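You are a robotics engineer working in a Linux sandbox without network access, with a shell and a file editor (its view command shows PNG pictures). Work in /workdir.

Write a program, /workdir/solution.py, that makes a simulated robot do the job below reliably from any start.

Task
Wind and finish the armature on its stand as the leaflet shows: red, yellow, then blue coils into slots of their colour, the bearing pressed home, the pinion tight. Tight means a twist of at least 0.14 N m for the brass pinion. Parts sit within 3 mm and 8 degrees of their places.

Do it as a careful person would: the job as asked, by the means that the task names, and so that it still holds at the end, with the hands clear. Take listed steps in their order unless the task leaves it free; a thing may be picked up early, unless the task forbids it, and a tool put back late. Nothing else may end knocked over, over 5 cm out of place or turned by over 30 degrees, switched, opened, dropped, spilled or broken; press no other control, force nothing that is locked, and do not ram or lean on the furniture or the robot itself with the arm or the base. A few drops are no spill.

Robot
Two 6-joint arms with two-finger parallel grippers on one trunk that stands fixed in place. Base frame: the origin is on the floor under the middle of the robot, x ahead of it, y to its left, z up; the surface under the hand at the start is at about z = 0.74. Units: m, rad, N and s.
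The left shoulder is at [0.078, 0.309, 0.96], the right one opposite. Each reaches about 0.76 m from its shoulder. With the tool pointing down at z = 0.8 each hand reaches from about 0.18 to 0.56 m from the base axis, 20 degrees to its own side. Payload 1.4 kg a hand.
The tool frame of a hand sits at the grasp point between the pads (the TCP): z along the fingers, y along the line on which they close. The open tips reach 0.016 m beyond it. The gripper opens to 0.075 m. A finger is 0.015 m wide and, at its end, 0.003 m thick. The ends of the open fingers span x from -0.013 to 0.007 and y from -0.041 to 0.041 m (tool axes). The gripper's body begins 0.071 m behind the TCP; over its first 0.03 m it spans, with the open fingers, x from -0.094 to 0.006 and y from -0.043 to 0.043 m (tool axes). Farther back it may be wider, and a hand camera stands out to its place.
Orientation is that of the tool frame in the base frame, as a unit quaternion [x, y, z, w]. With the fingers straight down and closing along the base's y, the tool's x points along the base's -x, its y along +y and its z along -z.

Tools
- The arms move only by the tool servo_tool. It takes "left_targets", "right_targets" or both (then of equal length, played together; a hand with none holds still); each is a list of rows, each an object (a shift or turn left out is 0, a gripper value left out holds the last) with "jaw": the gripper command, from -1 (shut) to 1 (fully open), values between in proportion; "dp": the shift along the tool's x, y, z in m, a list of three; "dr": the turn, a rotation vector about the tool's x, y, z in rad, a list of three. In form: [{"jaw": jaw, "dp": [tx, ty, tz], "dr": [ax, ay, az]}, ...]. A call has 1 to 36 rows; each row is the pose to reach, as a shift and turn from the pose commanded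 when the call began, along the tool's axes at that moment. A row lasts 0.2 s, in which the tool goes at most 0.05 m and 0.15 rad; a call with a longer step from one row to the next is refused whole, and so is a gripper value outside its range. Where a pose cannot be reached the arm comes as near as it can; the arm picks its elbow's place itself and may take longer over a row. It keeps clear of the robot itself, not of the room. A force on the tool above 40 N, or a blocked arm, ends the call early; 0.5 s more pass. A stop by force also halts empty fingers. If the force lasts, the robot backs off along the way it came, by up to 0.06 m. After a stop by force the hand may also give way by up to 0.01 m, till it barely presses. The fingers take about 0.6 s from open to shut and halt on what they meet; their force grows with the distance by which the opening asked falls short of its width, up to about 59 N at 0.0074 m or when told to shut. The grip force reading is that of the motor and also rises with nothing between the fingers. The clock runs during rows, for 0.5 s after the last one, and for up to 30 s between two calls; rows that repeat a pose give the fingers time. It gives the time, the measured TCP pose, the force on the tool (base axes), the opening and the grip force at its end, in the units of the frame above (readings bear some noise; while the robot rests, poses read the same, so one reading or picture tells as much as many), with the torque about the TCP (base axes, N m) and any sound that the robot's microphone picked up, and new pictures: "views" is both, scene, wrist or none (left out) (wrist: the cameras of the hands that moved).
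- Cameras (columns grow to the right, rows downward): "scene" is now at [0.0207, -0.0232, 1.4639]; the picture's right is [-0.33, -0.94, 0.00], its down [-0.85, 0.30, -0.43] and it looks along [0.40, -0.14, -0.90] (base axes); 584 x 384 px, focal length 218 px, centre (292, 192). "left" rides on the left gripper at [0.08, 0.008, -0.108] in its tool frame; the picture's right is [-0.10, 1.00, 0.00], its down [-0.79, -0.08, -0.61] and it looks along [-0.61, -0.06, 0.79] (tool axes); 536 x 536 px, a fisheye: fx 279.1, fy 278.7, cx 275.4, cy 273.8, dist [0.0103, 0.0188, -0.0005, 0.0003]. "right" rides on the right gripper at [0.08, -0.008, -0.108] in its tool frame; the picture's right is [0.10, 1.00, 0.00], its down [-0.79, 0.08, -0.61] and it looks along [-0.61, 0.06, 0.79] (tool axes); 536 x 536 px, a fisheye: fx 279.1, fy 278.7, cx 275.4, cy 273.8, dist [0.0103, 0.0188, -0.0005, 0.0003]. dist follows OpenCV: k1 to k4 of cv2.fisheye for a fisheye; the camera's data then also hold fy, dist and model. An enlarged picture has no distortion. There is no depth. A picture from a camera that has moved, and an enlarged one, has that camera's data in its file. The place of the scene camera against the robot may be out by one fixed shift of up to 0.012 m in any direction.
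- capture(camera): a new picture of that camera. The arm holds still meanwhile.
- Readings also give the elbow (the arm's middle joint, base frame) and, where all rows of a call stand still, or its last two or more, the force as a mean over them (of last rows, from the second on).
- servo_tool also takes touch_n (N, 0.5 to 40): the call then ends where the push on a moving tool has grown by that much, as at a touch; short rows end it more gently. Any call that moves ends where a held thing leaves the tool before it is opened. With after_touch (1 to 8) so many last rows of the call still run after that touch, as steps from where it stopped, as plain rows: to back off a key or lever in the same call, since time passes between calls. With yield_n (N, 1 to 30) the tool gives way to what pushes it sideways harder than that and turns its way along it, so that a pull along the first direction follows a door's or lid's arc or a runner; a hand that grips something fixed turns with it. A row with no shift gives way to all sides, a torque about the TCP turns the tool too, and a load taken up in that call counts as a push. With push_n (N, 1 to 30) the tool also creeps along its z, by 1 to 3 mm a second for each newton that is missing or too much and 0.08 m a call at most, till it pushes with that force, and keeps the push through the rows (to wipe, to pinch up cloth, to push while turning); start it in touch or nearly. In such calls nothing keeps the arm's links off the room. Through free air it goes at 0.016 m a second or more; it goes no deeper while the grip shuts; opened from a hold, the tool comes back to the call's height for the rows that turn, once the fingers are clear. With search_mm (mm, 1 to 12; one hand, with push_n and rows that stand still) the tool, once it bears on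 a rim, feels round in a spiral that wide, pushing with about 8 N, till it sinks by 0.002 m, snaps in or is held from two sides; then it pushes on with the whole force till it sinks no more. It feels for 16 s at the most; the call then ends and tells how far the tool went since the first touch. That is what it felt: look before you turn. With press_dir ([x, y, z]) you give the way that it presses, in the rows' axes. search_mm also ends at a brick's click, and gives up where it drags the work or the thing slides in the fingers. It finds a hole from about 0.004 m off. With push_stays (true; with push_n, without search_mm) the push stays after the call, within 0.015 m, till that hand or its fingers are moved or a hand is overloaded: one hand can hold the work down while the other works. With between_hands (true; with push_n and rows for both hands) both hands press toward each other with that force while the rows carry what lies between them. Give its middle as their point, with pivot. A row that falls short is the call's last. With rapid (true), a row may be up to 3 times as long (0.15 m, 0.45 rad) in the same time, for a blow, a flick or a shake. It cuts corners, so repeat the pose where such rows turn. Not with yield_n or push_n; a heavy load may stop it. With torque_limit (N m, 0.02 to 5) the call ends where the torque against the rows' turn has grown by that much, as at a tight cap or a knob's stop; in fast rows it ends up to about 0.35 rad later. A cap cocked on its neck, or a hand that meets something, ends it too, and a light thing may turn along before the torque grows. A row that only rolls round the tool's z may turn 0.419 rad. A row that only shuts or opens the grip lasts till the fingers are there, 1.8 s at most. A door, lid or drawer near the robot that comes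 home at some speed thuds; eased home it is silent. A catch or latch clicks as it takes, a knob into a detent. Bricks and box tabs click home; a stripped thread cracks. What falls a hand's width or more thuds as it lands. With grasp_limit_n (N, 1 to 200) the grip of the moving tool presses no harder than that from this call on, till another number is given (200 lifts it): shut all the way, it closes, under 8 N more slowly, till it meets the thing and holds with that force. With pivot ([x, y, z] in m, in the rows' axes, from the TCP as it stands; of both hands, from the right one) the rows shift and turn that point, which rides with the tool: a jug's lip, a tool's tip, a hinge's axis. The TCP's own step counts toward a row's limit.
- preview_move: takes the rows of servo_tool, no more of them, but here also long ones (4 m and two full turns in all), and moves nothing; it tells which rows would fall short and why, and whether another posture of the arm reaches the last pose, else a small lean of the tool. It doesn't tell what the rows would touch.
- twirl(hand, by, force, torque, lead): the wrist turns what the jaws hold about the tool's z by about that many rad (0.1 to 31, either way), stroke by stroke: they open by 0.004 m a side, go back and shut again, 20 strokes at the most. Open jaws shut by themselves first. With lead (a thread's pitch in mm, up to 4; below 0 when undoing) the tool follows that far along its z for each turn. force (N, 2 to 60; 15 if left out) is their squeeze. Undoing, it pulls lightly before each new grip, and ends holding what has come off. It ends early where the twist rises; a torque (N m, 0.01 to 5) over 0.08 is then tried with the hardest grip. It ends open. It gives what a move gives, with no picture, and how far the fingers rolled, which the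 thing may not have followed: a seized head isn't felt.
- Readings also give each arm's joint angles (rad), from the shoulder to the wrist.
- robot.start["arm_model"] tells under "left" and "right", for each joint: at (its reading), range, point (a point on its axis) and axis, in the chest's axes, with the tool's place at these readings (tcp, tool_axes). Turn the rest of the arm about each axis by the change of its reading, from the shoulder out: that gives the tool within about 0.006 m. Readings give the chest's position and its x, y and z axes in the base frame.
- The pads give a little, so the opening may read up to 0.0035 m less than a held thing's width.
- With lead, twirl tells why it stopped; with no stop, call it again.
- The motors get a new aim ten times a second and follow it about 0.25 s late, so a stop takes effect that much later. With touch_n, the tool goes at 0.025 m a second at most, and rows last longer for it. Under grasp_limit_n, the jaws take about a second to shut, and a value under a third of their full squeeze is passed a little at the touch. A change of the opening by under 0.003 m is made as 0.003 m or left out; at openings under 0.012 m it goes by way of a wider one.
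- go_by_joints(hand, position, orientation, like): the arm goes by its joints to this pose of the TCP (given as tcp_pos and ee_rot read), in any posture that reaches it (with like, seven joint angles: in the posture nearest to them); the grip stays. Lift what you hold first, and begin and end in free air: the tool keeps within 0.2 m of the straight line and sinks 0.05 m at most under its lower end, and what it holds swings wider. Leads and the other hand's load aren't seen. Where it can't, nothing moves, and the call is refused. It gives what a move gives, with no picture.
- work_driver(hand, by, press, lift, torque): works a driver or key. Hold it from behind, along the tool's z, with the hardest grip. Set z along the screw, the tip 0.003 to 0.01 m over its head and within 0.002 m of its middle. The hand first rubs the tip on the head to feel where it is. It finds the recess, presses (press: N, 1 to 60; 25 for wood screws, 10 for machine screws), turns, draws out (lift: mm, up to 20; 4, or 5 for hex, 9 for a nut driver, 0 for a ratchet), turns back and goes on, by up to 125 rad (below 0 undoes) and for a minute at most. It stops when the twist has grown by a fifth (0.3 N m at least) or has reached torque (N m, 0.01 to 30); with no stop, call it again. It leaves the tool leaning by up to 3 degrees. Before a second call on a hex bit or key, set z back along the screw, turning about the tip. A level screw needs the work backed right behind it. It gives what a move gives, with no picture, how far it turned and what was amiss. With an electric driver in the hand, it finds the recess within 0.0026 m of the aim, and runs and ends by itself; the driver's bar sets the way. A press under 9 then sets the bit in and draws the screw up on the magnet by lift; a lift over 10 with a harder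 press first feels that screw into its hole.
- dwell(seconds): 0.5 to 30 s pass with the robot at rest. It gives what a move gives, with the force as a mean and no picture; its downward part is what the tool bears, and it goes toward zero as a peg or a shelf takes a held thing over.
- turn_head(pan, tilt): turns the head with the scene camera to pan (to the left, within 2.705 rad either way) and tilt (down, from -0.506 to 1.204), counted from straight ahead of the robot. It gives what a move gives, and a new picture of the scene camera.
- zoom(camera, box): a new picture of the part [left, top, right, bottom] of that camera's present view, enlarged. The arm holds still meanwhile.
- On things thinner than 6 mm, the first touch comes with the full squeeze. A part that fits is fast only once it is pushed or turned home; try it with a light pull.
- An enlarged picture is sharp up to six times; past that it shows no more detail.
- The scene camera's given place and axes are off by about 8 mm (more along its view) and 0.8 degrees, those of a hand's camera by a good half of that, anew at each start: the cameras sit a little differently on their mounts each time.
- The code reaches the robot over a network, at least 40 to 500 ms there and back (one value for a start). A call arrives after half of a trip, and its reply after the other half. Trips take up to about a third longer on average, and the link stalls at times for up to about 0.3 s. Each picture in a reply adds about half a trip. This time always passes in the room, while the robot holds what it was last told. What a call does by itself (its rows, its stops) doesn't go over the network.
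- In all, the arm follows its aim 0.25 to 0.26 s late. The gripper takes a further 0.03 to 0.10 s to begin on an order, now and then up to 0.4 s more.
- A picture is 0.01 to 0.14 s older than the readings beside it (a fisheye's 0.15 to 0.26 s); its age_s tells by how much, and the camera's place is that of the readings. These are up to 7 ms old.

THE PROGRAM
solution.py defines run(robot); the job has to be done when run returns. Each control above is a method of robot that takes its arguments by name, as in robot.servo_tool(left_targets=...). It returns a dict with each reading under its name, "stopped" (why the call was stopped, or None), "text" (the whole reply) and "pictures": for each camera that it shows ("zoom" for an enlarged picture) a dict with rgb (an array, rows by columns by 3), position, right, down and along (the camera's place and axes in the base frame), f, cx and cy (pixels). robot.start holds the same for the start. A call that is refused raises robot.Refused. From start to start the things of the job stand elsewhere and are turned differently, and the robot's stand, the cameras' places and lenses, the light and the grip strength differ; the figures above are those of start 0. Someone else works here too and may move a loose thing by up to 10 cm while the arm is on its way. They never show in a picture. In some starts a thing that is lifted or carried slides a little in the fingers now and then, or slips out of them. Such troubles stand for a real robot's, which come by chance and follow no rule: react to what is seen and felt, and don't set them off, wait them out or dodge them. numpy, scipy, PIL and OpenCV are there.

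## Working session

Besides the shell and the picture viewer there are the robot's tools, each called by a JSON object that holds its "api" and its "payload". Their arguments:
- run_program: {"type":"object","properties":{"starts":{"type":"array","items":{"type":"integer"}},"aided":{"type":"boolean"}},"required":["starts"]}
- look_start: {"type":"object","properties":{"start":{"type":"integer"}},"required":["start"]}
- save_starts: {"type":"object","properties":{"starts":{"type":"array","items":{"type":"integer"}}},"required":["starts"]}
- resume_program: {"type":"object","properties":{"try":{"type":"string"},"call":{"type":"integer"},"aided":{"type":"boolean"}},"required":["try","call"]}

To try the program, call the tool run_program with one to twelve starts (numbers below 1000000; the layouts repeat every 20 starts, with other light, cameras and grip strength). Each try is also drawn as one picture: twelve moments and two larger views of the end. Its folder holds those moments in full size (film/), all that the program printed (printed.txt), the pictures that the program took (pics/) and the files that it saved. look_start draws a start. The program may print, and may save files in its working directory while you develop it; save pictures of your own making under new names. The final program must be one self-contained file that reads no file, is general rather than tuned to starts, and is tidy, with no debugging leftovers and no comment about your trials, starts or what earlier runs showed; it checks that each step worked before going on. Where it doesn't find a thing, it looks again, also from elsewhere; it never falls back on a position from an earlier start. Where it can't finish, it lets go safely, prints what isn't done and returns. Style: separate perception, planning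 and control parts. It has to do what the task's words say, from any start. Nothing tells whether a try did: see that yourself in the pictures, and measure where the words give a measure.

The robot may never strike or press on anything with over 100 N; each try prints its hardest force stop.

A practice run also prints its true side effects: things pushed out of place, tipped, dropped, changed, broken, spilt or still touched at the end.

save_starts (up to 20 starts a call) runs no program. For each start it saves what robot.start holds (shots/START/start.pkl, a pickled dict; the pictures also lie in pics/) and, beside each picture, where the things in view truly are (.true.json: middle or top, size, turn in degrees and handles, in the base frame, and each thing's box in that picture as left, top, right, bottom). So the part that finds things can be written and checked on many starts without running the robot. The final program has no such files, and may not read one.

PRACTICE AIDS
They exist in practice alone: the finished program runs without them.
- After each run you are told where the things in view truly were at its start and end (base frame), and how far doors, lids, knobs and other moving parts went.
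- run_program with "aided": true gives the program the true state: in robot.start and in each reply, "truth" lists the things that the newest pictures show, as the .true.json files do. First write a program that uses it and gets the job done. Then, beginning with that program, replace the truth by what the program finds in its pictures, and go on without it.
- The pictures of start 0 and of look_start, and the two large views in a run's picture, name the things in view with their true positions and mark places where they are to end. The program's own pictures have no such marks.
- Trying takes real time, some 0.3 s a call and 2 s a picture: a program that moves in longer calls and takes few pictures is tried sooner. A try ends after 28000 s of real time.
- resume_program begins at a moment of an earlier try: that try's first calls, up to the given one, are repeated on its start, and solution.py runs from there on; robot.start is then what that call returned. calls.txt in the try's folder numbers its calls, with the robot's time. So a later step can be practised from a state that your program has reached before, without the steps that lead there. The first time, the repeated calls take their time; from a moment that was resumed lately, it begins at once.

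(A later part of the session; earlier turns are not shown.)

```bash
cd /workdir && cat src/60_arm.py src/65_hand.py
```

```text
# ======================================================================================
# Control: one arm with soft, sticky joints
# ======================================================================================

class Unfinished(Exception):
    """A step that could not be done."""


class Mishap(Unfinished):
    """Something went amiss that a fresh look and a new try may put right."""


def eased(rows):
    """The parts of a way that are done after each row, where it takes so many rows at full pace."""
    count = max(1, int(np.ceil(1.5 * rows)))
    even = np.arange(1, count + 1) / count
    return even - 0.7 * np.sin(2 * np.pi * even) / (2 * np.pi)


class Arm:
    """Moves one arm by its joints, leading each by as much as its friction holds it back."""

    OPEN = 75 * MM
    STEP, TURN, ROWS = 0.045, 0.135, 36
    SAG = np.array([-2, -3.2, -5.5, -0.7, -0.5, -0.5]) * 1e-3
    FRICTION = np.array([10.5, 33, 19.5, 27.5, 19, 17.5]) * 1e-3
    FRICTION_BY_REACH = np.array([0, 55, 0, 0, 0, 0]) * 1e-3
    PRELOAD = np.array([4, 0, 0, 0, 7, 7]) * 1e-3
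    STIFFNESS = np.array([80.0, 80, 80, 10, 10, 10])
    READING_ERRORS = np.array([15, 15, 15, 60, 60, 60, 12, 12, 8]) * 1e-3
    SIGHTING_ERRORS = spread(3, 0.4, 0.7)

    def __init__(self, robot, side):
        self.robot, self.side = robot, side
        self.as_read = self.kinematics = Kinematics(robot.start, side)
        self.errors, self.doubt = np.zeros(9), np.diag(self.READING_ERRORS ** 2)
        self.aim, self.weight = self.as_read.home.copy(), 0.0
        self.leads = {sign: self.SAG + sign * self.FRICTION for sign in (-1, 1)}
        self.note(robot.start)

    def note(self, reply):
        """Takes in the readings of a reply; the joint angles are refined by the finer pose reading."""
        read = lambda name: np.array(reply[f"{self.side}_{name}"], float)
        coarse = read("joint angles")[JOINTS]
        tool, jacobian = self.as_read.chain(coarse)
        miss = difference(pose(read("tcp_pos"), Rotation.from_quat(read("ee_rot")).as_matrix()), tool)
        weights = np.repeat([3.0, 0.5], 3)
        self.joints = coarse + np.linalg.lstsq(np.vstack([jacobian * weights[:, None], np.eye(6)]),
                                               np.r_[miss * weights, np.zeros(6)], rcond=None)[0]
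        self.tool = self.kinematics.forward(self.joints)
        self.force, self.width, self.reply = read("force"), float(read("width")), reply

    def calibrate(self, seen, known):
        """Learns the errors of the readings from a landmark; returns where it is seen with them removed."""
        in_hand = inverse(self.tool) @ seen
        slope = np.hstack([self.kinematics.chain(self.joints)[1], np.eye(6, 3)])
        gain = self.doubt @ slope.T @ np.linalg.inv(slope @ self.doubt @ slope.T + np.diag(self.SIGHTING_ERRORS ** 2))
        self.errors = self.errors + gain @ difference(known @ inverse(in_hand), self.tool)
        self.doubt = self.doubt - gain @ slope @ self.doubt
        self.kinematics = self.as_read.corrected(self.errors)
        self.tool = self.kinematics.forward(self.joints)
        return self.tool @ in_hand

    def send(self, aims, opening=None, **options):
        """Plays these joint aims, a row each; a step too long for one row is split."""
        aims = np.clip(aims, self.kinematics.low + 0.004, self.kinematics.high - 0.004)
        rows, last = [], self.aim
        for aim in aims:
            step = difference(self.as_read.forward(aim), self.as_read.forward(last))
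            count = int(max(norm(step[:3]) / self.STEP, norm(step[3:]) / self.TURN)) + 1
            rows += [last + (aim - last) * (k + 1) / count for k in range(count)]
            last = aim
        jaw = {} if opening is None else {"jaw": float(np.clip(2 * opening / self.OPEN - 1, -1, 1))}
        for first in range(0, len(rows), self.ROWS):
            part = rows[first:first + self.ROWS]
            back = inverse(self.as_read.forward(self.aim))
            steps = [back @ self.as_read.forward(aim) for aim in part]
            targets = [{"dp": step[:3, 3].tolist(), "dr": rotation_vector(step[:3, :3]).tolist(), **jaw} for step in steps]
            self.note(self.robot.servo_tool(**{f"{self.side}_targets": targets}, **options))
            self.aim = self.joints.copy() if "the measured one" in self.reply["text"] else part[-1]
            if self.reply["stopped"]:
                return False
        return True

    def aim_for(self, joints, ways=0):
        """The aim that draws each joint its way (1 or -1), or leaves it to friction with room to either side (0)."""
        rise = self.kinematics.chain(joints)[1][2]
        friction = (self.leads[1] - self.leads[-1]) / 2 + self.FRICTION_BY_REACH * (rise[3] - rise[1] - 0.44)
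        middle = joints + self.weight * rise / self.STIFFNESS + (self.leads[1] + self.leads[-1]) / 2
        return middle + np.where(ways, ways * friction, self.PRELOAD)

    def led(self, path):
        """The aims that draw the joints along this path, which begins where they are."""
        aims, ways = [], np.zeros(6)
        for before, after in zip(path, path[1:]):
            moving = (np.abs(after - before) > 2e-4) & (np.abs(path - path[0]).max(0) > 1.5e-3)
            ways = np.where(moving, np.sign(after - before), ways)
            if not aims:
                aims.append(0.15 * self.aim_for(before) + 0.85 * self.aim_for(before, ways))
            aims.append(self.aim_for(after, ways))
        return aims

    def follow(self, path, opening=None, learn=0.0):
        """Runs along a joint path and comes to rest at its end; learns this share of what the joints fall short."""
        path = np.array([self.joints, *path])
        aims = self.led(path)
        if not self.send(aims + [aims[-1], self.aim_for(path[-1])], opening):
            raise Mishap(f"the {self.side} arm {self.reply['stopped']}")
        way, miss = path[-1] - path[-2], np.clip(path[-1] - self.joints, -0.01, 0.01)
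        for sign in (-1, 1):
            self.leads[sign] += learn * miss * ((sign * way > 2e-4) & (sign * (path[-1] - path[0]) > 0.002))

    def joints_for(self, goal, joints=None):
        joints = self.kinematics.solve(goal, joints)
        if self.kinematics.margin(joints) < 0:
            raise Unfinished(f"the {self.side} arm cannot reach {goal[:3, 3].round(3)}")
        return joints

    def travel(self, route, opening=None, pace=0.035):
        """Goes through free air by way of these joint angles."""
        path, last = [], self.joints
        for joints in route:
            step = difference(self.kinematics.forward(joints), self.kinematics.forward(last))
            length = max(norm(step[:3]), norm(step[3:]) / 3, np.abs(joints - last).max() / 3)
            if length > 1e-3 or joints is route[-1]:
                path += list(last + eased(length / pace)[:, None] * (joints - last))
                last = joints
        self.follow(path, opening, 0.3)

    def line(self, goal, pace):
        step, joints, path = difference(goal, self.tool), self.joints, []
        swing = np.abs(self.joints_for(goal) - joints)[:4].max()
        for share in eased(max(norm(step[:3]), norm(step[3:]) / 3, swing / 3.5) / pace):
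            joints = self.joints_for(nudged(self.tool, share * step), joints)
            path.append(joints)
        return path

    def slide(self, goal, opening=None, pace=0.008, learn=0.5):
        """Goes to a pose along a straight line."""
        self.follow(self.line(goal, pace), opening, learn)

    def dipped(self, point, depth):
        """The joints once the shoulder alone has lowered this point of the tool; that way it cannot stray."""
        shoulder = self.kinematics.chain(self.joints)[1][:, 1]
        rise = shoulder[2] + np.cross(shoulder[3:], point - self.tool[:3, 3])[2]
        return self.joints - depth / rise * np.eye(6)[1]

    def dip(self, point, depth, learn=0.0):
        step = self.dipped(point, depth) - self.joints
        self.follow(self.joints + eased(abs(depth) / 0.004)[:, None] * step, learn=learn)

    def push(self, force):
        """Bears down on what the tool touches, through the shoulder; the other joints are braced to stand still."""
        aims = []
        for share in (0.15, 0.3, 0.45, 0.6, 0.75, 0.9, 1, 1, 1, 1, 0.75, 0.5, 0.25, 0):
            self.weight = -share * force
            aims.append(self.aim_for(self.joints, np.eye(6)[1]))
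        self.send(aims)
        self.send([self.aim_for(self.joints)] * 2)

    def settle(self, goal, slack):
        """Slides to a pose and makes sure of its height."""
        self.slide(goal)
        for _ in range(3):
            if abs(self.tool[2, 3] - goal[2, 3]) > slack:
                self.dip(self.tool[:3, 3], self.tool[2, 3] - goal[2, 3], 0.8)

    def trim(self, point, shift, turn=0.0):
        """Shifts a point of the tool sideways, and turns it about the upright, by the wrist's joints alone."""
        jacobian = self.kinematics.chain(self.joints)[1][:, 3:]
        slope = np.vstack([(jacobian[:3] + np.cross(jacobian[3:].T, point - self.tool[:3, 3]).T)[:2], jacobian[5]])
        step = np.zeros(6)
        if turn:
            step[3:] = np.linalg.solve(slope, np.r_[shift[:2], turn])
        else:
            step[3:5] = np.linalg.solve(slope[:2, :2], shift[:2])
        self.follow([self.joints + step], learn=0.6)

    def set_jaw(self, opening, rows=1, **options):
        self.send([self.aim] * rows, opening, **options)


# ======================================================================================
# Control: cameras, and an arm that sees what it does
# ======================================================================================

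class Camera:
    def __init__(self, robot, name, picture):
        self.robot, self.name = robot, name
        self.lens, self.white = View(picture), bench_white(picture)

    def look(self, point, radius):
        """An enlarged picture that shows this much round a point."""
        half = radius * self.lens.pixels_per_metre(point) * self.lens.size / self.lens.size.min()
        half = np.clip(half, self.lens.size / 12, 0.45 * self.lens.size)
        middle = np.clip(self.lens.project(point), half, self.lens.size - half)
        box = np.rint(np.r_[middle - half, middle + half]).astype(int).tolist()
        view = View(self.robot.zoom(camera=self.name, box=box)["pictures"]["zoom"], self.white)
        view.pose = self.lens.pose
        return view


def locate(view, shape, guess, leeway, reach):
    """Finds a shape within reach of where it is guessed to be."""
    start, _ = slide_onto(view, shape, guess, reach)
    return fit_shape([view], shape, guess, leeway, min(reach / 2, 3 * MM), start)


class Hand(Arm):
    """An arm with its camera, which keeps clear of the obstacles."""

    def __init__(self, robot, side, obstacles):
        super().__init__(robot, side)
        self.camera = Camera(robot, side, robot.start["pictures"][side])
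        self.mount = inverse(self.tool) @ self.camera.lens.pose
        self.obstacles, self.parked = obstacles, False
        self.grasp, self.load = None, np.zeros((0, 3))

    def look(self, point, radius):
        self.camera.lens.pose = self.tool @ self.mount
        return self.camera.look(point, radius)

    def find_fingers(self):
        """Learns how the camera truly sits from where it sees the fingers."""
        view, shape = self.look(self.tool[:3, 3], 0.058), partial(fingers_shape, self.width)
        sight = unit(self.tool[:3, 3] - view.eye)
        starts = [slide_onto(view, shape, shifted(self.tool, depth * sight), 0.016)[0] for depth in (-0.008, 0, 0.008)]
        fit = max((fit_shape([view], shape, self.tool, spread(8, 0.6, 0.6), 4 * MM, start) for start in starts), key=lambda fit: fit.share)
        if fit.share > 0.6:
            self.mount = inverse(fit.pose) @ view.pose
        return fit.share > 0.6

    def go(self, goal, opening=None):
        """Goes to a pose over whatever stands in the way."""
        points, self.parked = hand_points(max(self.width, opening or 0)), False
        if self.grasp is not None:
            points = np.vstack([points, apply(inverse(self.grasp), self.load)])
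        route = plan_route(self.kinematics, self.joints, self.joints_for(goal), points, self.obstacles)
        if route is None:
            raise Unfinished(f"the {self.side} hand has no free way to {goal[:3, 3].round(3)}")
        self.travel(route, opening)

    def park(self):
        out = 1 if self.side == "left" else -1
        if not self.parked:
            self.go(pose((0.22, out * 0.5, 1.0), hand_axes(out * 45 * DEG, 10 * DEG)), self.OPEN)
        self.parked = True

    @property
    def held(self):
        """The pose of the thing in the fingers."""
        return self.tool @ inverse(self.grasp)

    def rise(self, height):
        self.slide(shifted(self.tool, height * Z), learn=0)

    def line_up(self, sight, point, tolerance, slack=3 * MM):
        """Looks and corrects till a point of the tool is where the goal that sight() gives would put it."""
        for _ in range(8):
            goal = sight()
            miss, turn = apply(goal, point()) - apply(self.tool, point()), difference(goal, self.tool)[3:]
            if abs(miss[2]) > slack or norm(miss[:2]) > 4 * MM or norm(turn) > 2.5 * DEG:
                self.slide(goal)
            elif norm(miss[:2]) > tolerance or abs(turn[2]) > 1.5 * DEG:
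                self.trim(apply(self.tool, point()), miss, turn[2] * (abs(turn[2]) > 0.8 * DEG))
            else:
                return
        raise Mishap(f"the {self.side} hand does not come to rest where it should")

    def grip(self, width, force):
        """Shuts the fingers; tells whether they hold something of this width."""
        self.set_jaw(width - 10 * MM, 3, grasp_limit_n=force)
        return -4.5 * MM < self.width - width < 2.5 * MM

    def release(self, opening):
        if self.weight:
            self.weight = 0.0
            self.send([self.aim_for(self.joints)] * 2)
        self.set_jaw(opening, 3)
        self.grasp = None
```

```bash
cd /workdir && cat src/30_shapes.py src/40_find.py
```

```text
# ======================================================================================
# Perception: the shapes of the things (millimetres, each in its own frame, z up)
# ======================================================================================

is_red = colour(0, 11, 0.45)
is_yellow = colour(50, 9, 0.55)
is_blue = colour(222, 14, 0.45)
is_stand_blue = colour(203, 22, 0.17, 0.75)
is_copper = colour(20, 10, 0.45)
is_wood = colour(32, 9, 0.27, 0.68)
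is_teal = colour(168, 13, 0.35)
is_green = colour(148, 18, 0.2, darkest=8)
is_brass = colour(41, 8, 0.45)
is_cream = colour(50, 18, 0.13, 0.48)
COIL_COLOURS = {"red": is_red, "yellow": is_yellow, "blue": is_blue}

LIGHTER, DARKER, MUCH_DARKER = brighter(1.15), brighter(0.87), brighter(0.72)
EDGE_OF = {tint: border_of(tint) for tint in (is_red, is_yellow, is_blue, is_stand_blue, is_wood,
                                              is_teal, is_green, is_brass, is_cream)}
HOLE_IN = {tint: between(tint, 0.7) for tint in (is_red, is_yellow, is_blue, is_wood)}
BOSS_FOOT, BOSS_RIM = brighter(0.9, is_stand_blue), brighter(1.15, is_stand_blue)


def on_stand(inner, outer):
    return ~is_stand_blue(inner) & is_stand_blue(outer)


def copper_edge(inner, outer):
    other = (outer[..., 1] < inner[..., 1] - 0.13) | (np.abs(wrap(outer[..., 0] - inner[..., 0], 360.0)) > 13)
    return is_copper(inner) & other


def any_edge(inner, outer):
    return (np.abs(inner[..., 2] - outer[..., 2]) > 0.08 * outer[..., 2]) | (outer[..., 1] > inner[..., 1] + 0.15)


def fingers_shape(opening, eye):
    """Both fingers at this opening, in the tool's frame."""
    outline, half = Outline(eye), opening / MM / 2
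    for side in (-1, 1):
        outer = [(6, side * (half + y), z) for y, z in ((2.94, 14.5), (7.66, -12), (11.78, -22), (16.77, -34))]
        inner = [(x, side * (half + y), z) for x, y, z in ((-4, -0.2, 13), (-15.4, 0.2, 5), (-24.2, 0.7, -5), (-41.9, 1.8, -27))]
        for corners, inward in ((outer, -side * Y), (inner, side * Y)):
            for start, end in zip(corners, corners[1:]):
                outline.line(start, end, inward, MUCH_DARKER)
        outline.line((5.5, side * (half + 0.9), 16), (5.5, side * (half + 2.1), 16), -Z, MUCH_DARKER, 0.3)
    return outline


def stand_shape(eye):
    """Origin on the bench under the socket; the socket's slot runs along y."""
    outline = Outline(eye)
    outline.silhouette(np.vstack([rectangle(50 - dx, 60 - dy, z) for dx, dy, z in (
        (0, 2.5, 0), (2.5, 0, 0), (0, 2.5, 6.9), (2.5, 0, 6.9), (1.8, 1.8, 10.6))]), EDGE_OF[is_stand_blue], 150)
    for corner in rectangle(38, 48):
        outline.silhouette(corner + rings((4.2, 10.6), (4.2, 13.2), (3.6, 13.8), count=6)[:, [1, 0, 2]], on_stand, 18)
    outline.hide(20, 0, 40)
    outline.circle(20.1, 10.6, BOSS_FOOT, (0, 1), side=1)
    outline.circle(20.1, 32.1, BOSS_RIM, side=1)
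    outline.silhouette(np.vstack([rectangle(10.5 - cut, 14.9 - cut, z) for cut, z in ((0, 32.3), (0, 39.7), (2.5, 42.2))]),
                       on_stand, 50)
    return outline


SLOTS = [(rotation((75 + 30 * k) * DEG * Z), list(COIL_COLOURS)[k // 2 % 3]) for k in range(12)]


def add_stripes(outline):
    for axes, name in SLOTS:
        edge, (out, side, _) = EDGE_OF[COIL_COLOURS[name]], axes.T
        if out @ (outline.eye - 30 * out) > 0.3 * norm(outline.eye[:2]):
            outline.line(axes @ (30, -1.7, -26.3), axes @ (30, 1.7, -26.3), Z, edge, 1)
            for sign in (-1, 1):
                outline.line(axes @ (30, sign * 2.53, -2), axes @ (30, sign * 2.53, -25.3), -sign * side, edge, 2)


def core_shape(eye, heads=0.0):
    """Origin on the axis at the slots' tops; the cross pin and the red slots lie along y. Coils stand out by heads."""
    outline = Outline(eye)
    steepness = outline.eye[2] / norm(outline.eye)
    for axes, name in SLOTS:
        tint, (out, side, _) = COIL_COLOURS[name], axes.T
        if steepness > 0.25:
            outline.line(axes @ (16.84, -3.5, 0), axes @ (16.84, 3.5, 0), out, EDGE_OF[tint], 1.3)
            for sign in (-1, 1):
                outline.line(axes @ (19.8, sign * 4.83, 0), axes @ (28, sign * 4.83, 0), -sign * side, EDGE_OF[tint], 1.3)
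        if steepness > 0.5:
            outline.loop((rectangle(3.78, 2.37, -1.14) + 23 * X) @ axes.T, HOLE_IN[tint], 1.5, 0.15)
    add_stripes(outline)
    outline.hide(7, 0, 70)
    if heads:
        outline.hide(20, -2, heads - 3)
    return outline


SHAFT_TOP = 66.6


def armature_shape(rings_on, eye):
    """The wound core's stripes and shaft, less what rings (radius, bottom, top) on it or over it hide."""
    outline = Outline(eye)
    add_stripes(outline)
    outline.flanks(5.58, 30, 45.5, any_edge, 1)
    outline.flanks(3.97, 48.5, 55.5, any_edge, 0.7)
    for radius, height in ((7.07, 27.83), (5.58, 28.43), (5.58, 46.06), (4.7, 46.88), (3.97, 47.08)):
        outline.circle(radius, height, any_edge, (0, 1), side=1, count=40)
    outline.circle(3.38, SHAFT_TOP, any_edge, count=24)
    for ring in rings_on:
        outline.hide(*ring)
    return outline


COIL_HEIGHTS = {"red": 45.0, "yellow": 53.0, "blue": 61.0}
LEG = 22.22


def bar_section(middle, wide, half_wide, half_thick, rounding, thick=Y):
    angles = (np.arange(16) + 0.5) * np.pi / 8
    u = np.sign(np.cos(angles)) * (half_wide - rounding) + rounding * np.cos(angles)
    v = np.sign(np.sin(angles)) * (half_thick - rounding) + rounding * np.sin(angles)
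    return np.asarray(middle, float) + np.outer(u, wide) + np.outer(v, thick)


def coil_shape(name, low, eye):
    """Origin between the legs' ends, the head bowed toward y; the legs show from low upward."""
    outline = Outline(eye)
    head, edge = COIL_HEIGHTS[name] - 3.38, EDGE_OF[COIL_COLOURS[name]]
    for side in (-1, 1):
        spine = [((side * LEG, 0, max(low, 4.3)), side * X)]
        for angle, bow in ((0, 0), (30, 0), (60, 0.26), (90, 1.64)):
            out = side * np.cos(angle * DEG) * X + np.sin(angle * DEG) * Z
            spine.append(((side * (LEG - 7.05), bow, head - 7.05) + 7.05 * out, out))
        spine.append(((side * 10.9, 2.96, head), Z))
        point = [] if low else [bar_section((side * LEG, 0, 0.3), side * X, 1.5, 1.0, 0.5)]
        outline.sweep(point + [bar_section(middle, wide, 2.99, 1.78, 0.9) for middle, wide in spine], copper_edge)
    sleeve = [bar_section((10.07 * t, 4.4 - t * t, head), Z, 3.38, 1.94, 0) for t in np.linspace(-1, 1, 5)]
    outline.sweep(sleeve, edge, 1.2)
    for side, corners in ((-1, sleeve[0][::4]), (1, sleeve[-1][::4])):
        sight = unit(outline.eye - corners.mean(0))
        for start, end in zip(corners, np.roll(corners, -1, 0)):
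            if unit((start + end) / 2 - corners.mean(0)) @ sight > 0.3 and abs(sight[0]) < 0.6:
                outline.line(0.85 * start + 0.15 * end, 0.15 * start + 0.85 * end, -side * X, edge, 1.0)
    return outline


RACK_PLACES = 42.0 * (np.arange(6) - 2.5)
RACK_FLOOR, RACK_TOP = 6.0, 22.05


def rack_shape(empty, eye):
    """Origin on the bench under its middle, long along y; the holes of the empty places show."""
    outline = Outline(eye)
    outline.silhouette(np.vstack([rectangle(35.9, 125.7, z) for z in (0, RACK_TOP)]), EDGE_OF[is_wood], 260)
    for place, y in enumerate(RACK_PLACES):
        for x in (-LEG, LEG):
            corners = rectangle(4.5, 3.31, RACK_TOP) + (x, y, 0)
            if place in empty:
                outline.loop(corners, HOLE_IN[is_wood], 0.7, 0.08)
            else:
                outline.line(corners[0], corners[3], -X, HOLE_IN[is_wood], 1.2)
                outline.line(corners[1], corners[2], X, HOLE_IN[is_wood], 1.2)
    return outline


def tube(radius, height, cut=0.3):
    return rings((radius - cut, 0), (radius, cut), (radius, height - cut), (radius - cut, height))


def band_shape(eye):
    outline = Outline(eye)
    outline.silhouette(tube(29.65, 11.2), EDGE_OF[is_cream], 100)
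    outline.circle(27.04, 11.2, EDGE_OF[is_cream], (1, 0), side=1)
    outline.circle(29.31, 10.99, LIGHTER, side=1)
    outline.circle(27.04, 10.99, LIGHTER, (1, 0), side=-1)
    return outline


def collar_shape(eye):
    outline = Outline(eye)
    outline.silhouette(tube(10.59, 7.67), EDGE_OF[is_teal])
    outline.circle(10.55, 7.51, LIGHTER, side=1)
    outline.circle(5.82, 7.46, DARKER)
    return outline


def fan_shape(eye):
    outline = Outline(eye)
    outline.circle(26.84, 0, EDGE_OF[is_green], (-1, 1), side=1, count=160)
    outline.flanks(26.84, 0, 6.19, EDGE_OF[is_green], 1)
    outline.circle(10.05, 9.44, LIGHTER, count=40)
    outline.circle(5.91, 9.24, DARKER, count=40)
    return outline


def bearing_shape(eye):
    outline = Outline(eye)
    outline.circle(9.21, 8.25, MUCH_DARKER, side=1)
    outline.circle(8.78, 6.76, MUCH_DARKER, side=-1)
    outline.circle(6.1, 7.58, MUCH_DARKER, (1, 0), side=-1, count=40)
    outline.circle(6.39, 6.79, MUCH_DARKER, (1, 0), side=1, count=40)
    outline.circle(4.35, 7.61, DARKER, count=30)
    outline.silhouette(tube(10.99, 8.27, 0.55), any_edge, 50)
    return outline


def pinion_shape(eye):
    outline, top = Outline(eye), 17.48 * Z
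    outline.circle(4.34, top[2], DARKER, count=40)
    for out in radial(np.arange(14) * np.pi / 7):
        across, nearness = np.cross(Z, out), out @ unit(outline.eye * (1, 1, 0))
        edge = EDGE_OF[is_brass] if nearness < -0.3 else LIGHTER
        for side in (-1, 1):
            outline.line(10.71 * out + 1.52 * side * across + top, 12.69 * out + 0.86 * side * across + top, -side * across, edge, 0.8)
        tip = np.array([13 * out - 0.52 * across, 13 * out + 0.52 * across])
        outline.line(*(tip + top), -out, edge, 0.5)
        if nearness > 0.6:
            outline.line(*(tip + 4.39 * Z), Z, EDGE_OF[is_brass], 0.5)
    return outline


def on_shaft(shape, eye):
    """A ring's shape, less what the shaft through it hides."""
    outline = shape(eye)
    outline.hide(4.4, 0, 40)
    return outline


# ======================================================================================
# Perception: finding the things on the bench
# ======================================================================================

BENCH = 0.74


def bench_white(picture):
    """The colour that the grey bench has in this picture."""
    view = View(picture)
    spots = np.array([(x, y, BENCH) for x in np.linspace(0.25, 0.55, 20) for y in np.linspace(-0.45, 0.35, 40)])
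    pixels = view.project(spots)
    colours = view.sample(pixels[view.shows(pixels)][None])[0]
    return np.median(colours[colours.sum(1) > 0.7 * np.percentile(colours.sum(1), 70)], axis=0)


def patches(view, mask, height, gap):
    """The mask's patches, laid on the level at this height: middle, heading of the width, width, length."""
    size = max(1, int(gap * view.pixels_per_metre(view.on_level(view.size / 2, height))))
    mask = cv2.morphologyEx(mask.astype(np.uint8), cv2.MORPH_CLOSE, np.ones((size, size), np.uint8))
    found = []
    for contour in cv2.findContours(mask, cv2.RETR_EXTERNAL, cv2.CHAIN_APPROX_NONE)[0]:
        if len(contour) >= 8:
            middle, sides, angle = cv2.minAreaRect(view.on_level(contour[:, 0], height)[:, :2].astype(np.float32))
            found.append((np.array(middle), (angle + 90 * (sides[0] > sides[1])) * DEG, min(sides), max(sides)))
    return found


def tinted(tint):
    return lambda view: tint(view.hsv)


def slot_colours(view):
    return is_red(view.hsv) | is_yellow(view.hsv) | is_blue(view.hsv)


def dark_spots(view):
    light = view.hsv[..., 2]
    size = 2 * int(4 * MM * view.pixels_per_metre(view.on_level(view.size / 2, BENCH))) + 3
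    return (light < 0.62 * cv2.morphologyEx(light, cv2.MORPH_CLOSE, np.ones((size, size), np.uint8))) & (view.hsv[..., 1] < 0.3)


class Thing:
    """What a thing looks like. Its patch in a picture lies at some height and has a width and length (mm)."""

    def __init__(self, name, shape, mask, level, widths, lengths, radius, height, headings=(0,), origin=0.0, squared=False):
        self.name, self.shape, self.mask = name, shape, mask
        self.widths, self.lengths = np.array(widths) * MM, np.array(lengths) * MM
        self.level, self.radius, self.height, self.origin = level * MM, radius * MM, height * MM, origin * MM
        self.headings, self.squared = np.array(headings) * DEG, squared

    def sightings(self, view, allowed=lambda point: True):
        """Where the thing might stand in this view, the likeliest first, with their scores."""
        found = []
        for middle, heading, width, length in patches(view, self.mask(view), BENCH + self.level, 0.2 * self.radius):
            point = np.r_[middle, BENCH + self.origin]
            if self.widths[0] < width < self.widths[1] and self.lengths[0] < length < self.lengths[1] and allowed(point):
                guess, score = self.best_heading(view, upright(point, heading * self.squared), 0.5 * self.radius)
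                found.append((on_bench(view, guess, self.origin), score))
        return sorted(found, key=lambda sighting: -sighting[1])

    def best_heading(self, view, guess, reach):
        return max((slide_onto(view, self.shape, guess @ upright(ORIGIN, turn), reach) for turn in self.headings),
                   key=lambda match: match[1])


def on_bench(view, frame, origin):
    """The frame moved along the line of sight till it stands at its height over the bench."""
    return pose(view.on_level(view.project(frame[:3, 3]), BENCH + origin), frame[:3, :3])


STAND = Thing("stand", stand_shape, tinted(is_stand_blue), 6, (85, 125), (105, 150), 78, 42, squared=True)
RACK = Thing("rack", partial(rack_shape, ()), tinted(is_wood), 14, (60, 135), (225, 300), 60, 67, squared=True)
CORE = Thing("core", core_shape, slot_colours, 92, (35, 80), (50, 105), 30, 169, np.arange(0, 180, 7.5), origin=102)
BAND = Thing("band", band_shape, tinted(is_cream), 6, (25, 75), (48, 90), 29.5, 11.5)
COLLAR = Thing("collar", collar_shape, tinted(is_teal), 4, (12, 28), (15, 36), 10.4, 7.6)
FAN = Thing("fan", fan_shape, tinted(is_green), 4, (35, 64), (43, 72), 26.7, 9.5)
BEARING = Thing("bearing", bearing_shape, dark_spots, 6, (8, 28), (12, 36), 10.7, 8.3)
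PINION = Thing("pinion", pinion_shape, tinted(is_brass), 9, (16, 36), (20, 52), 12.8, 17.5, np.arange(0, 25, 4.3))
RINGS = (BAND, COLLAR, FAN, BEARING, PINION)


def in_rack(place, bow):
    """The pose, in the rack's frame, of a coil in this place; bow is 1 or -1."""
    return upright(np.array([0, RACK_PLACES[place], RACK_FLOOR]) * MM, (1 - bow) * np.pi / 2)


def racked_coil(name):
    return partial(coil_shape, name, RACK_TOP - RACK_FLOOR + 2)


def find_coils(view, rack):
    """The colour and the bow of the coil in each place of the rack that holds one."""
    coils = {}
    for place in range(len(RACK_PLACES)):
        scores = {}
        for name, tint in COIL_COLOURS.items():
            for bow in (1, -1):
                frame = rack @ in_rack(place, bow)
                sleeve = [(x, 4, COIL_HEIGHTS[name] - z) for x in range(-8, 9, 2) for z in (0.5, 2, 3.5)]
                showing = max(tint(view.colours_at(view.project(apply(frame, (sleeve + lean * Y) * MM)))).mean()
                              for lean in (-2, 0, 2))
                if showing > 0.5:
                    scores[name, bow] = showing + fit_shape([view], racked_coil(name), frame, spread(1, 2, 1), 1.5 * MM).share
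        if scores:
            coils[place] = max(scores, key=scores.get)
    return coils


def find_leaflet(view):
    """The two ends of the leaflet's foot, left one first, or None."""
    light = cv2.GaussianBlur(view.hsv[..., 2], (0, 0), 1.0)
    paper = (light > 1.3 * np.median(light[len(light) // 3:])) & (view.hsv[..., 1] < 0.2)
    paper = cv2.morphologyEx(paper.astype(np.uint8), cv2.MORPH_CLOSE, np.ones((5, 5), np.uint8))
    paper = cv2.morphologyEx(paper, cv2.MORPH_OPEN, np.ones((7, 7), np.uint8))
    for contour in sorted(cv2.findContours(paper, cv2.RETR_EXTERNAL, cv2.CHAIN_APPROX_NONE)[0], key=cv2.contourArea)[::-1]:
        corners = view.on_level(cv2.approxPolyDP(cv2.convexHull(contour), 4, True)[:, 0], BENCH)
        sides = [(a, b) for a, b in zip(corners, np.roll(corners, -1, 0)) if abs(a[1] - b[1]) > 0.15]
        if sides and corners[:, 0].min() > 0.4:
            return sorted(min(sides, key=lambda side: side[0][0] + side[1][0]), key=lambda corner: -corner[1])
    return None


def before_leaflet(foot, eye, point):
    """Whether this point on the bench is in plain view, and not just a picture on the leaflet."""
    if foot is None:
        return True
    left, right = foot
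    side = lambda a, b: np.cross(b - a, point - a)[2]
    return side(left, right) < 0 or side(eye, left) > 0.01 or side(eye, right) < -0.01
```

```bash
cd /workdir && cat src/50_kinematics.py src/55_plan.py src/57_grasps.py src/70_bench.py
```

```text
# ======================================================================================
# Planning: the arm's kinematics
# ======================================================================================

JOINTS = [0, 1, 3, 4, 5, 6]


class Kinematics:
    """One arm's six joints, from the model that the robot gives at the start."""

    def __init__(self, start, side):
        model, chest = start["arm_model"][side], np.array(start["chest position"])
        self.home = np.array(model["at"])[JOINTS]
        self.low, self.high = np.array(model["range"])[JOINTS].T
        self.points = np.array(model["point"])[JOINTS] + chest
        self.axes = unit(np.array(model["axis"])[JOINTS])
        self.crosses = [np.cross(np.eye(3), axis) for axis in self.axes]
        self.tool = pose(model["tcp"] + chest, Rotation.from_matrix(np.transpose(model["tool_axes"])).as_matrix())

    def corrected(self, errors):
        """The same arm with errors in its six joint readings and in the place of its base."""
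        other = copy.copy(self)
        other.home, other.points, other.tool = self.home - errors[:6], self.points + errors[6:], shifted(self.tool, errors[6:])
        return other

    def chain(self, joints):
        """The tool's pose and its Jacobian."""
        link, axes, points = np.eye(4), [], []
        for axis, cross, point, angle in zip(self.axes, self.crosses, self.points, joints - self.home):
            axes.append(link[:3, :3] @ axis)
            points.append(apply(link, point))
            turn = np.eye(3) + np.sin(angle) * cross + (1 - np.cos(angle)) * cross @ cross
            link = link @ pose(point - turn @ point, turn)
        tool = link @ self.tool
        return tool, np.vstack([np.cross(axes, tool[:3, 3] - np.array(points)).T, np.transpose(axes)])

    def forward(self, joints):
        return self.chain(joints)[0]

    def bearing(self, point):
        """The direction in which the arm reaches out to this point."""
        way = point - self.points[0]
        return np.arctan2(way[1], way[0])

    def solve(self, goal, joints=None):
        """The joint angles for a tool pose, limits aside, or None where the arm is too short."""
        if joints is None:
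            bearing = self.bearing(goal[:3, 3])
            turn = wrap(np.arctan2(-goal[0, 1], goal[1, 1]) - bearing)
            joints = np.array([self.axes[0, 2] * bearing, 0.6, 1.3, 1.0, np.pi / 2, np.sign(self.axes[5, 2]) * turn])
        for _ in range(30):
            tool, jacobian = self.chain(joints)
            error = difference(goal, tool)
            if np.abs(error).max() < 1e-6:
                return joints
            step = np.linalg.solve(jacobian.T @ jacobian + 1e-6 * np.eye(6), jacobian.T @ error)
            joints = joints + step * min(1.0, 0.5 / np.abs(step).max())
        return None

    def margin(self, joints):
        """How far the joints are from their nearest limit; the stretched elbow counts as one."""
        if joints is None:
            return -np.pi
        return min((joints - self.low).min(), (self.high - joints).min(), 0.55 * (joints[2] - 0.3))


def hand_axes(heading, tilt):
    """Fingers down, the camera looking along heading, the tips swung ahead by tilt."""
    return rotation(heading * Z) @ rotation(-tilt * Y) @ np.diag([-1.0, 1.0, -1.0])


# ======================================================================================
# Planning: grasps and routes that keep clear of the things on the bench
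# ======================================================================================

TIP, CORNER = np.array([(1.5, 0, 16), (5.5, 0, 16)]) * MM


def spanned(corners, count):
    """Points along the sides of a closed polygon."""
    corners = np.asarray(corners, float)
    return np.vstack([np.linspace(a, b, count, endpoint=False) for a, b in zip(corners, np.roll(corners, -1, 0))])


def hand_points(opening):
    """Points on the fingers, the gripper's body, the wrist and the camera, in the tool's frame."""
    half = opening / MM / 2
    fingers = [spanned([(6, side * y, z), (6, side * (y + thick), z), (back, side * (y + thick), z), (back, side * y, z)], 3)
               for side in (-1, 1) for y, thick, back, z in
               ((half, 3, -5, 16), (half, 5, -15, 5), (half, 8, -28, -10), (half, 14, -42, -27), (half, 22, -62, -45), (half, 30, -94, -62))]
    body = [spanned(rectangle(50, 50, z) - 44 * X, 6) for z in (-71, -105)]
    wrist = rings((36, -135), (36, -170), (42, -210), count=10) - 44.5 * X
    camera = [rectangle(16, 22, z) + 86 * X for z in (-98, -128)] + [np.linspace((80, 0, -125), (0, 0, -150), 5)]
    return np.vstack(fingers + body + [wrist] + camera) * MM


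class Obstacles:
    """Named groups of upright blocks, each a level line with a radius and the height of its top."""

    def __init__(self):
        self.groups = {}

    def post(self, name, middle, *profile):
        self.groups[name] = [np.r_[middle[:2], middle[:2], radius * MM, BENCH + top * MM] for radius, top in profile]

    def walls(self, name, frame, *blocks):
        self.groups[name] = [np.r_[apply(frame, np.r_[a, 0] * MM)[:2], apply(frame, np.r_[b, 0] * MM)[:2], radius * MM, BENCH + top * MM]
                             for a, b, radius, top in blocks]

    def clearance(self, points, but=()):
        blocks = np.array([block for name, group in self.groups.items() if name not in but for block in group])
        way, offset = blocks[:, 2:4] - blocks[:, :2], points[:, None, :2] - blocks[:, :2]
        share = np.clip((offset * way).sum(-1) / ((way ** 2).sum(-1) + 1e-12), 0, 1)
        beside = np.linalg.norm(offset - share[..., None] * way, axis=-1) - blocks[:, 4]
        above = points[:, 2:] - blocks[:, 5]
        return float(np.where((beside > 0) & (above > 0), np.hypot(beside, above), np.maximum(beside, above)).min())


def hand_at(tip, heading, tilt):
    """The tool's pose with the middle of the fingertips at this point."""
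    axes = hand_axes(heading, tilt)
    return pose(tip - axes @ TIP, axes)


def within_reach(kinematics, goal):
    """The joints for this pose or, out of reach, for the pose leant outward by as little as will do."""
    across = np.cross(radial(kinematics.bearing(goal[:3, 3])), Z)
    for lean in np.arange(0, 31, 3) * DEG:
        joints = kinematics.solve(nudged(goal, np.r_[ORIGIN, lean * across]))
        if kinematics.margin(joints) > 2 * DEG:
            return joints
    return None


def plan_route(kinematics, joints, goal, points, obstacles):
    """Joint waypoints to a goal that keep these points of the hand and its load clear, over the lowest way."""
    def room(first, second):
        count = int(np.abs(second - first).max() / 0.04) + 2
        return min(obstacles.clearance(apply(kinematics.forward(first + share * (second - first)), points))
                   for share in np.linspace(0, 1, count))

    start, end = kinematics.forward(joints), kinematics.forward(goal)
    wanted = [min(0.02, room(ends, ends) - 0.003) for ends in (joints, goal)]
    if room(joints, goal) > 0.02:
        return [goal]
    for height in np.arange(min(start[2, 3], end[2, 3]), 1.08, 0.015):
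        up, down = (within_reach(kinematics, shifted(frame, max(height - frame[2, 3], 0) * Z)) for frame in (start, end))
        if up is None or down is None:
            continue
        if room(up, down) > min(0.02, room(up, up) - 0.002, room(down, down) - 0.002) > 0.008 \
                and room(joints, up) > wanted[0] and room(down, goal) > wanted[1]:
            return [up, down, goal]
    return None


# ======================================================================================
# Planning: which hand carries a thing, and how it takes hold of it
# ======================================================================================

SEAT = 105.7 * MM
COIL_DEPTH, COIL_ENTRY, COIL_GRIP = 34 * MM, 15 * MM, 20 * MM
COIL_WIDTH, COIL_OPENING = 50.4 * MM, 64 * MM
COIL_HOVER = pose((0, 3 * MM, 36 * MM))


def coil_mouths(name):
    """The two poses, in the core's frame, in which a coil of this colour stands on its slots."""
    first = 60 * list(COIL_COLOURS).index(name) - 90
    return [upright(ORIGIN, (first + half) * DEG) @ pose(5.95 * MM * Y) for half in (0, 180)]


def rack_mouth(place, bow):
    return shifted(in_rack(place, bow), (RACK_TOP - RACK_FLOOR) * MM * Z)


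def coil_points(name):
    top = COIL_HEIGHTS[name]
    return np.array([(x, 0, z) for x in (-25, 25) for z in np.linspace(0, top - 5, 5)] + [(0, 6, top - 7), (0, 6, top)]) * MM


def lifted(frame, *heights):
    return [shifted(frame, height * Z) for height in heights]


def rating(hand, tools, opening, but=()):
    """How well a hand takes these poses: 0 with room to spare, below -20 if it does not."""
    margin = 20 * DEG
    for tool in tools:
        margin = min(margin, hand.kinematics.margin(hand.kinematics.solve(tool)))
        if margin < 3 * DEG:
            return -np.inf
    points = hand_points(opening)
    room = min(hand.obstacles.clearance(apply(tool, points), but) for tool in tools)
    return margin / DEG - 20 - 3 * max(8 - room / MM, 0)


class Carry:
    """A hand and its grasp (the tool's pose in the thing's frame) for one move of a coil."""

    def __init__(self, hands, name, place, start, mouth, into):
        self.place, self.into, self.score = place, into, -np.inf
        for tilt in sorted(range(4, 41, 4), key=lambda tilt: abs(tilt - 27)):
            for hand in hands:
                for side in (1, -1):
                    cost = 0.2 * abs(tilt - 27) + 0.5 * max(tilt - 34, 0)
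                    grasp = hand_at((COIL_HEIGHTS[name] * MM - COIL_GRIP) * Z, side * np.pi / 2, tilt * DEG)
                    if -cost > self.score:
                        score = rating(hand, lifted(start @ grasp, 0, 0.04) + lifted(mouth @ grasp, 0) + lifted(mouth @ COIL_HOVER @ grasp, 0.005),
                                       COIL_OPENING, (place, "core", "rack")) - cost
                        if score > self.score:
                            self.score, self.hand, self.grasp = score, hand, grasp


def plan_coil(hands, bench, place, mouth):
    """The score and the moves that bring a coil to its slots: at once, or by way of a free place in the rack."""
    (name, bow), rack = bench.coils[place], bench.places["rack"]
    start, end = rack @ in_rack(place, bow), bench.places["core"] @ mouth
    direct = Carry(hands, name, place, start, end, None)
    best = direct.score, [direct]
    for free in sorted(set(range(len(RACK_PLACES))) - set(bench.coils) | {place}):
        for bow in (1, -1):
            if best[0] < -9:
                second = Carry(hands, name, free, rack @ in_rack(free, bow), end, None)
                if second.score - 5 > best[0]:
                    first = Carry(hands, name, place, start, rack @ rack_mouth(free, bow), (free, bow))
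                    best = max(best, (first.score + second.score - 5, [first, second]), key=lambda plan: plan[0])
    return best


def plan_winding(hands, bench, name, mouths):
    """The first move toward putting the coils of this colour on these mouths, and the mouth that it is for."""
    places = [place for place, coil in bench.coils.items() if coil[0] == name]
    plans = {(place, k): plan_coil(hands, bench, place, mouth) for place in places for k, mouth in enumerate(mouths)}
    pairings = [list(zip(order, range(len(mouths)))) for order in permutations(places, len(mouths))]
    if not pairings:
        raise Unfinished(f"a {name} coil is missing")
    pairs = max(pairings, key=lambda pairs: sum(plans[pair][0] for pair in pairs))
    pair = max(pairs, key=lambda pair: plans[pair][0])
    if plans[pair][0] < -40:
        raise Unfinished(f"no hand can bring a {name} coil to its slots")
    return plans[pair][1][0], pair[1]


RING_SEATS = {BAND: 1.2 * MM, COLLAR: 28.5 * MM, FAN: 36 * MM, BEARING: 47 * MM, PINION: 55 * MM}
RING_GRIPS = {BAND: 4 * MM, COLLAR: 2.8 * MM, FAN: 2.8 * MM, BEARING: 2.8 * MM, PINION: 8 * MM}
TOP, SHOULDER, HEADS = SHAFT_TOP * MM, 47 * MM, 27 * MM
RING_GATES = {BAND: [(HEADS, 1 * MM)], COLLAR: [(TOP, 0.8 * MM), (SHOULDER, 0.5 * MM)],
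              FAN: [(TOP, 0.8 * MM), (SHOULDER, 0.5 * MM)], BEARING: [(TOP, 0.35 * MM)], PINION: [(TOP, 0.35 * MM)]}
RING_DROPS = {BAND: 4 * MM, COLLAR: 36 * MM, FAN: 40 * MM, BEARING: 59 * MM, PINION: 64 * MM}


def ring_opening(ring):
    return min(2 * ring.radius + 18 * MM, Arm.OPEN)


def facing(tool):
    """The heading in which a hand's camera looks."""
    return np.arctan2(-tool[0, 1], tool[1, 1])


def over(core, height, grasp, heading):
    """The tool's pose that holds a ring on the core's axis, at this height."""
    return core @ upright(height * Z, heading - heading_of(core) - facing(grasp)) @ grasp


def best_heading(hand, tip, tilt, opening, heights, but):
    """The score and the heading with which a hand best brings its tips to a point and sees it."""
    best = -np.inf, 0.0
    for turn in sorted(range(-105, 106, 15), key=abs):
        cost, heading = 0.03 * abs(turn), hand.kinematics.bearing(tip) + turn * DEG
        if -cost > best[0]:
            tools = lifted(hand_at(tip, heading, tilt), *heights)
            sight = np.linspace(apply(tools[0], hand.mount[:3, 3]), tip + 0.02 * Z, 12)
            blocked = max(0.012 - hand.obstacles.clearance(sight, but), 0) / MM
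            best = max(best, (rating(hand, tools, opening, but) - cost - blocked, heading))
    return best


def plan_ring(hands, ring, place, core):
    """The hand, its tilt, and its headings on the bench and at the shaft, for fitting a ring."""
    best, grip, opening = (-np.inf,), RING_GRIPS[ring] * Z, ring_opening(ring)
    for tilt in (20, 25, 15, 30, 10, 35, 40):
        for hand in hands:
            cost = 0.3 * abs(tilt - 20)
            if -cost - 1 > best[0]:
                pick = best_heading(hand, place[:3, 3] + grip, tilt * DEG, opening, (0, 0.04), (ring.name,))
                put = best_heading(hand, apply(core, grip), tilt * DEG, opening, (RING_SEATS[ring], 0.09), ("core", "coils", "band", "collar", "fan", "bearing")[:2 + RINGS.index(ring)])
                best = max(best, (pick[0] + put[0] - cost, hand, tilt * DEG, pick[1], put[1]), key=lambda plan: plan[0])
    if best[0] < -45:
        raise Unfinished(f"no hand can bring the {ring.name} to the shaft")
    return best[1:]


# ======================================================================================
# The job: where things are, and looking for them
# ======================================================================================

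class Bench:
    """What is known of the things on the bench, from the head's camera."""

    TILES = [(0.47, -0.3), (0.47, -0.02), (0.47, 0.2), (0.33, -0.45), (0.6, -0.45), (0.3, -0.15), (0.6, -0.15), (0.35, 0.3)]

    def __init__(self, robot):
        self.robot, self.obstacles = robot, Obstacles()
        self.places, self.coils, self.leaflet, self.camera = {}, {}, None, None

    def turn_head(self, pan=-0.2, tilt=0.8):
        self.camera = Camera(self.robot, "scene", self.robot.turn_head(pan=pan, tilt=tilt)["pictures"]["scene"])

    def note_leaflet(self):
        self.leaflet = find_leaflet(self.camera.look(np.array([0.55, -0.08, BENCH]), 0.36))
        if self.leaflet is not None:
            left, right = self.leaflet
            frame = upright(right, np.arctan2(*(left - right)[1::-1]))
            self.obstacles.walls("leaflet", frame, *[((0, -20 - 0.25 * top), (norm(left - right) / MM, -20 - 0.25 * top), 30, top)
                                                     for top in (40, 90, 150, 210, 280)])

    def could_stand(self, thing, eye, point):
        taken = [name for name in ("stand", "rack", "holder") if name in self.obstacles.groups and name != thing.name]
        free = all(self.obstacles.clearance(point[None], set(self.obstacles.groups) - {name}) > 0 for name in taken)
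        foot = np.r_[point[:2], BENCH]
        return 0.18 < point[0] < 0.78 and abs(point[1]) < 0.7 and free and before_leaflet(self.leaflet, eye, foot)

    def survey(self, things):
        """Looks over the bench for these things; returns those that it has not found."""
        missing = list(things)
        for x, y in self.TILES:
            if not missing:
                break
            view = self.camera.look(np.array([x, y, BENCH]), 0.17)
            for thing in list(missing):
                for guess, score in thing.sightings(view, partial(self.could_stand, thing, view.eye))[:2]:
                    if score > 0.45 and self.confirm(thing, guess):
                        missing.remove(thing)
                        break
        return missing

    def confirm(self, thing, guess):
        view = self.camera.look(guess[:3, 3], thing.radius * 1.6 + 0.01)
        start, score = thing.best_heading(view, guess, 4 * MM) if not thing.squared else slide_onto(view, thing.shape, guess, 0.012)
        fit = fit_shape([view], thing.shape, start, spread(8, 0.7, 4), 3 * MM)
        if score < 0.5 and fit.share < 0.5:
            return False
        self.note(thing, upright(on_bench(view, fit.pose, thing.origin)[:3, 3], wrap(heading_of(fit.pose), np.pi)))
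        return True

    def note(self, thing, frame):
        self.places[thing.name] = frame
        if thing is STAND:
            self.obstacles.walls("stand", frame, *[((x, -45), (x, 45), 18, 14) for x in (-33, 0, 33)], ((0, 0), (0, 0), 21, 43))
        elif thing is RACK:
            self.obstacles.walls("rack", frame, *[((x, -110), (x, 110), 19, RACK_TOP) for x in (-18, 18)])
        elif thing is CORE:
            top = (frame[2, 3] - BENCH) / MM
            self.obstacles.post("core", frame[:3, 3], (30, top), (7, top + 29), (5.5, top + 67))
            if "holder" not in self.obstacles.groups:
                self.obstacles.post("holder", frame[:3, 3], (26, 28))
        else:
            self.obstacles.post(thing.name, frame[:3, 3], (thing.radius / MM, thing.height / MM))

    def note_coil(self, place, name, bow):
        self.coils[place] = name, bow
        y = RACK_PLACES[place] + 2 * bow
        self.obstacles.walls(place, self.places["rack"], ((-21, y), (21, y), 4.5, RACK_FLOOR + COIL_HEIGHTS[name]))

    def survey_coils(self):
        rack = self.places["rack"]
        for place, coil in find_coils(self.camera.look(rack[:3, 3] + 0.03 * Z, 0.095), rack).items():
            self.note_coil(place, *coil)

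    def forget(self, name):
        self.coils.pop(name, None)
        self.obstacles.groups.pop(name, None)
```

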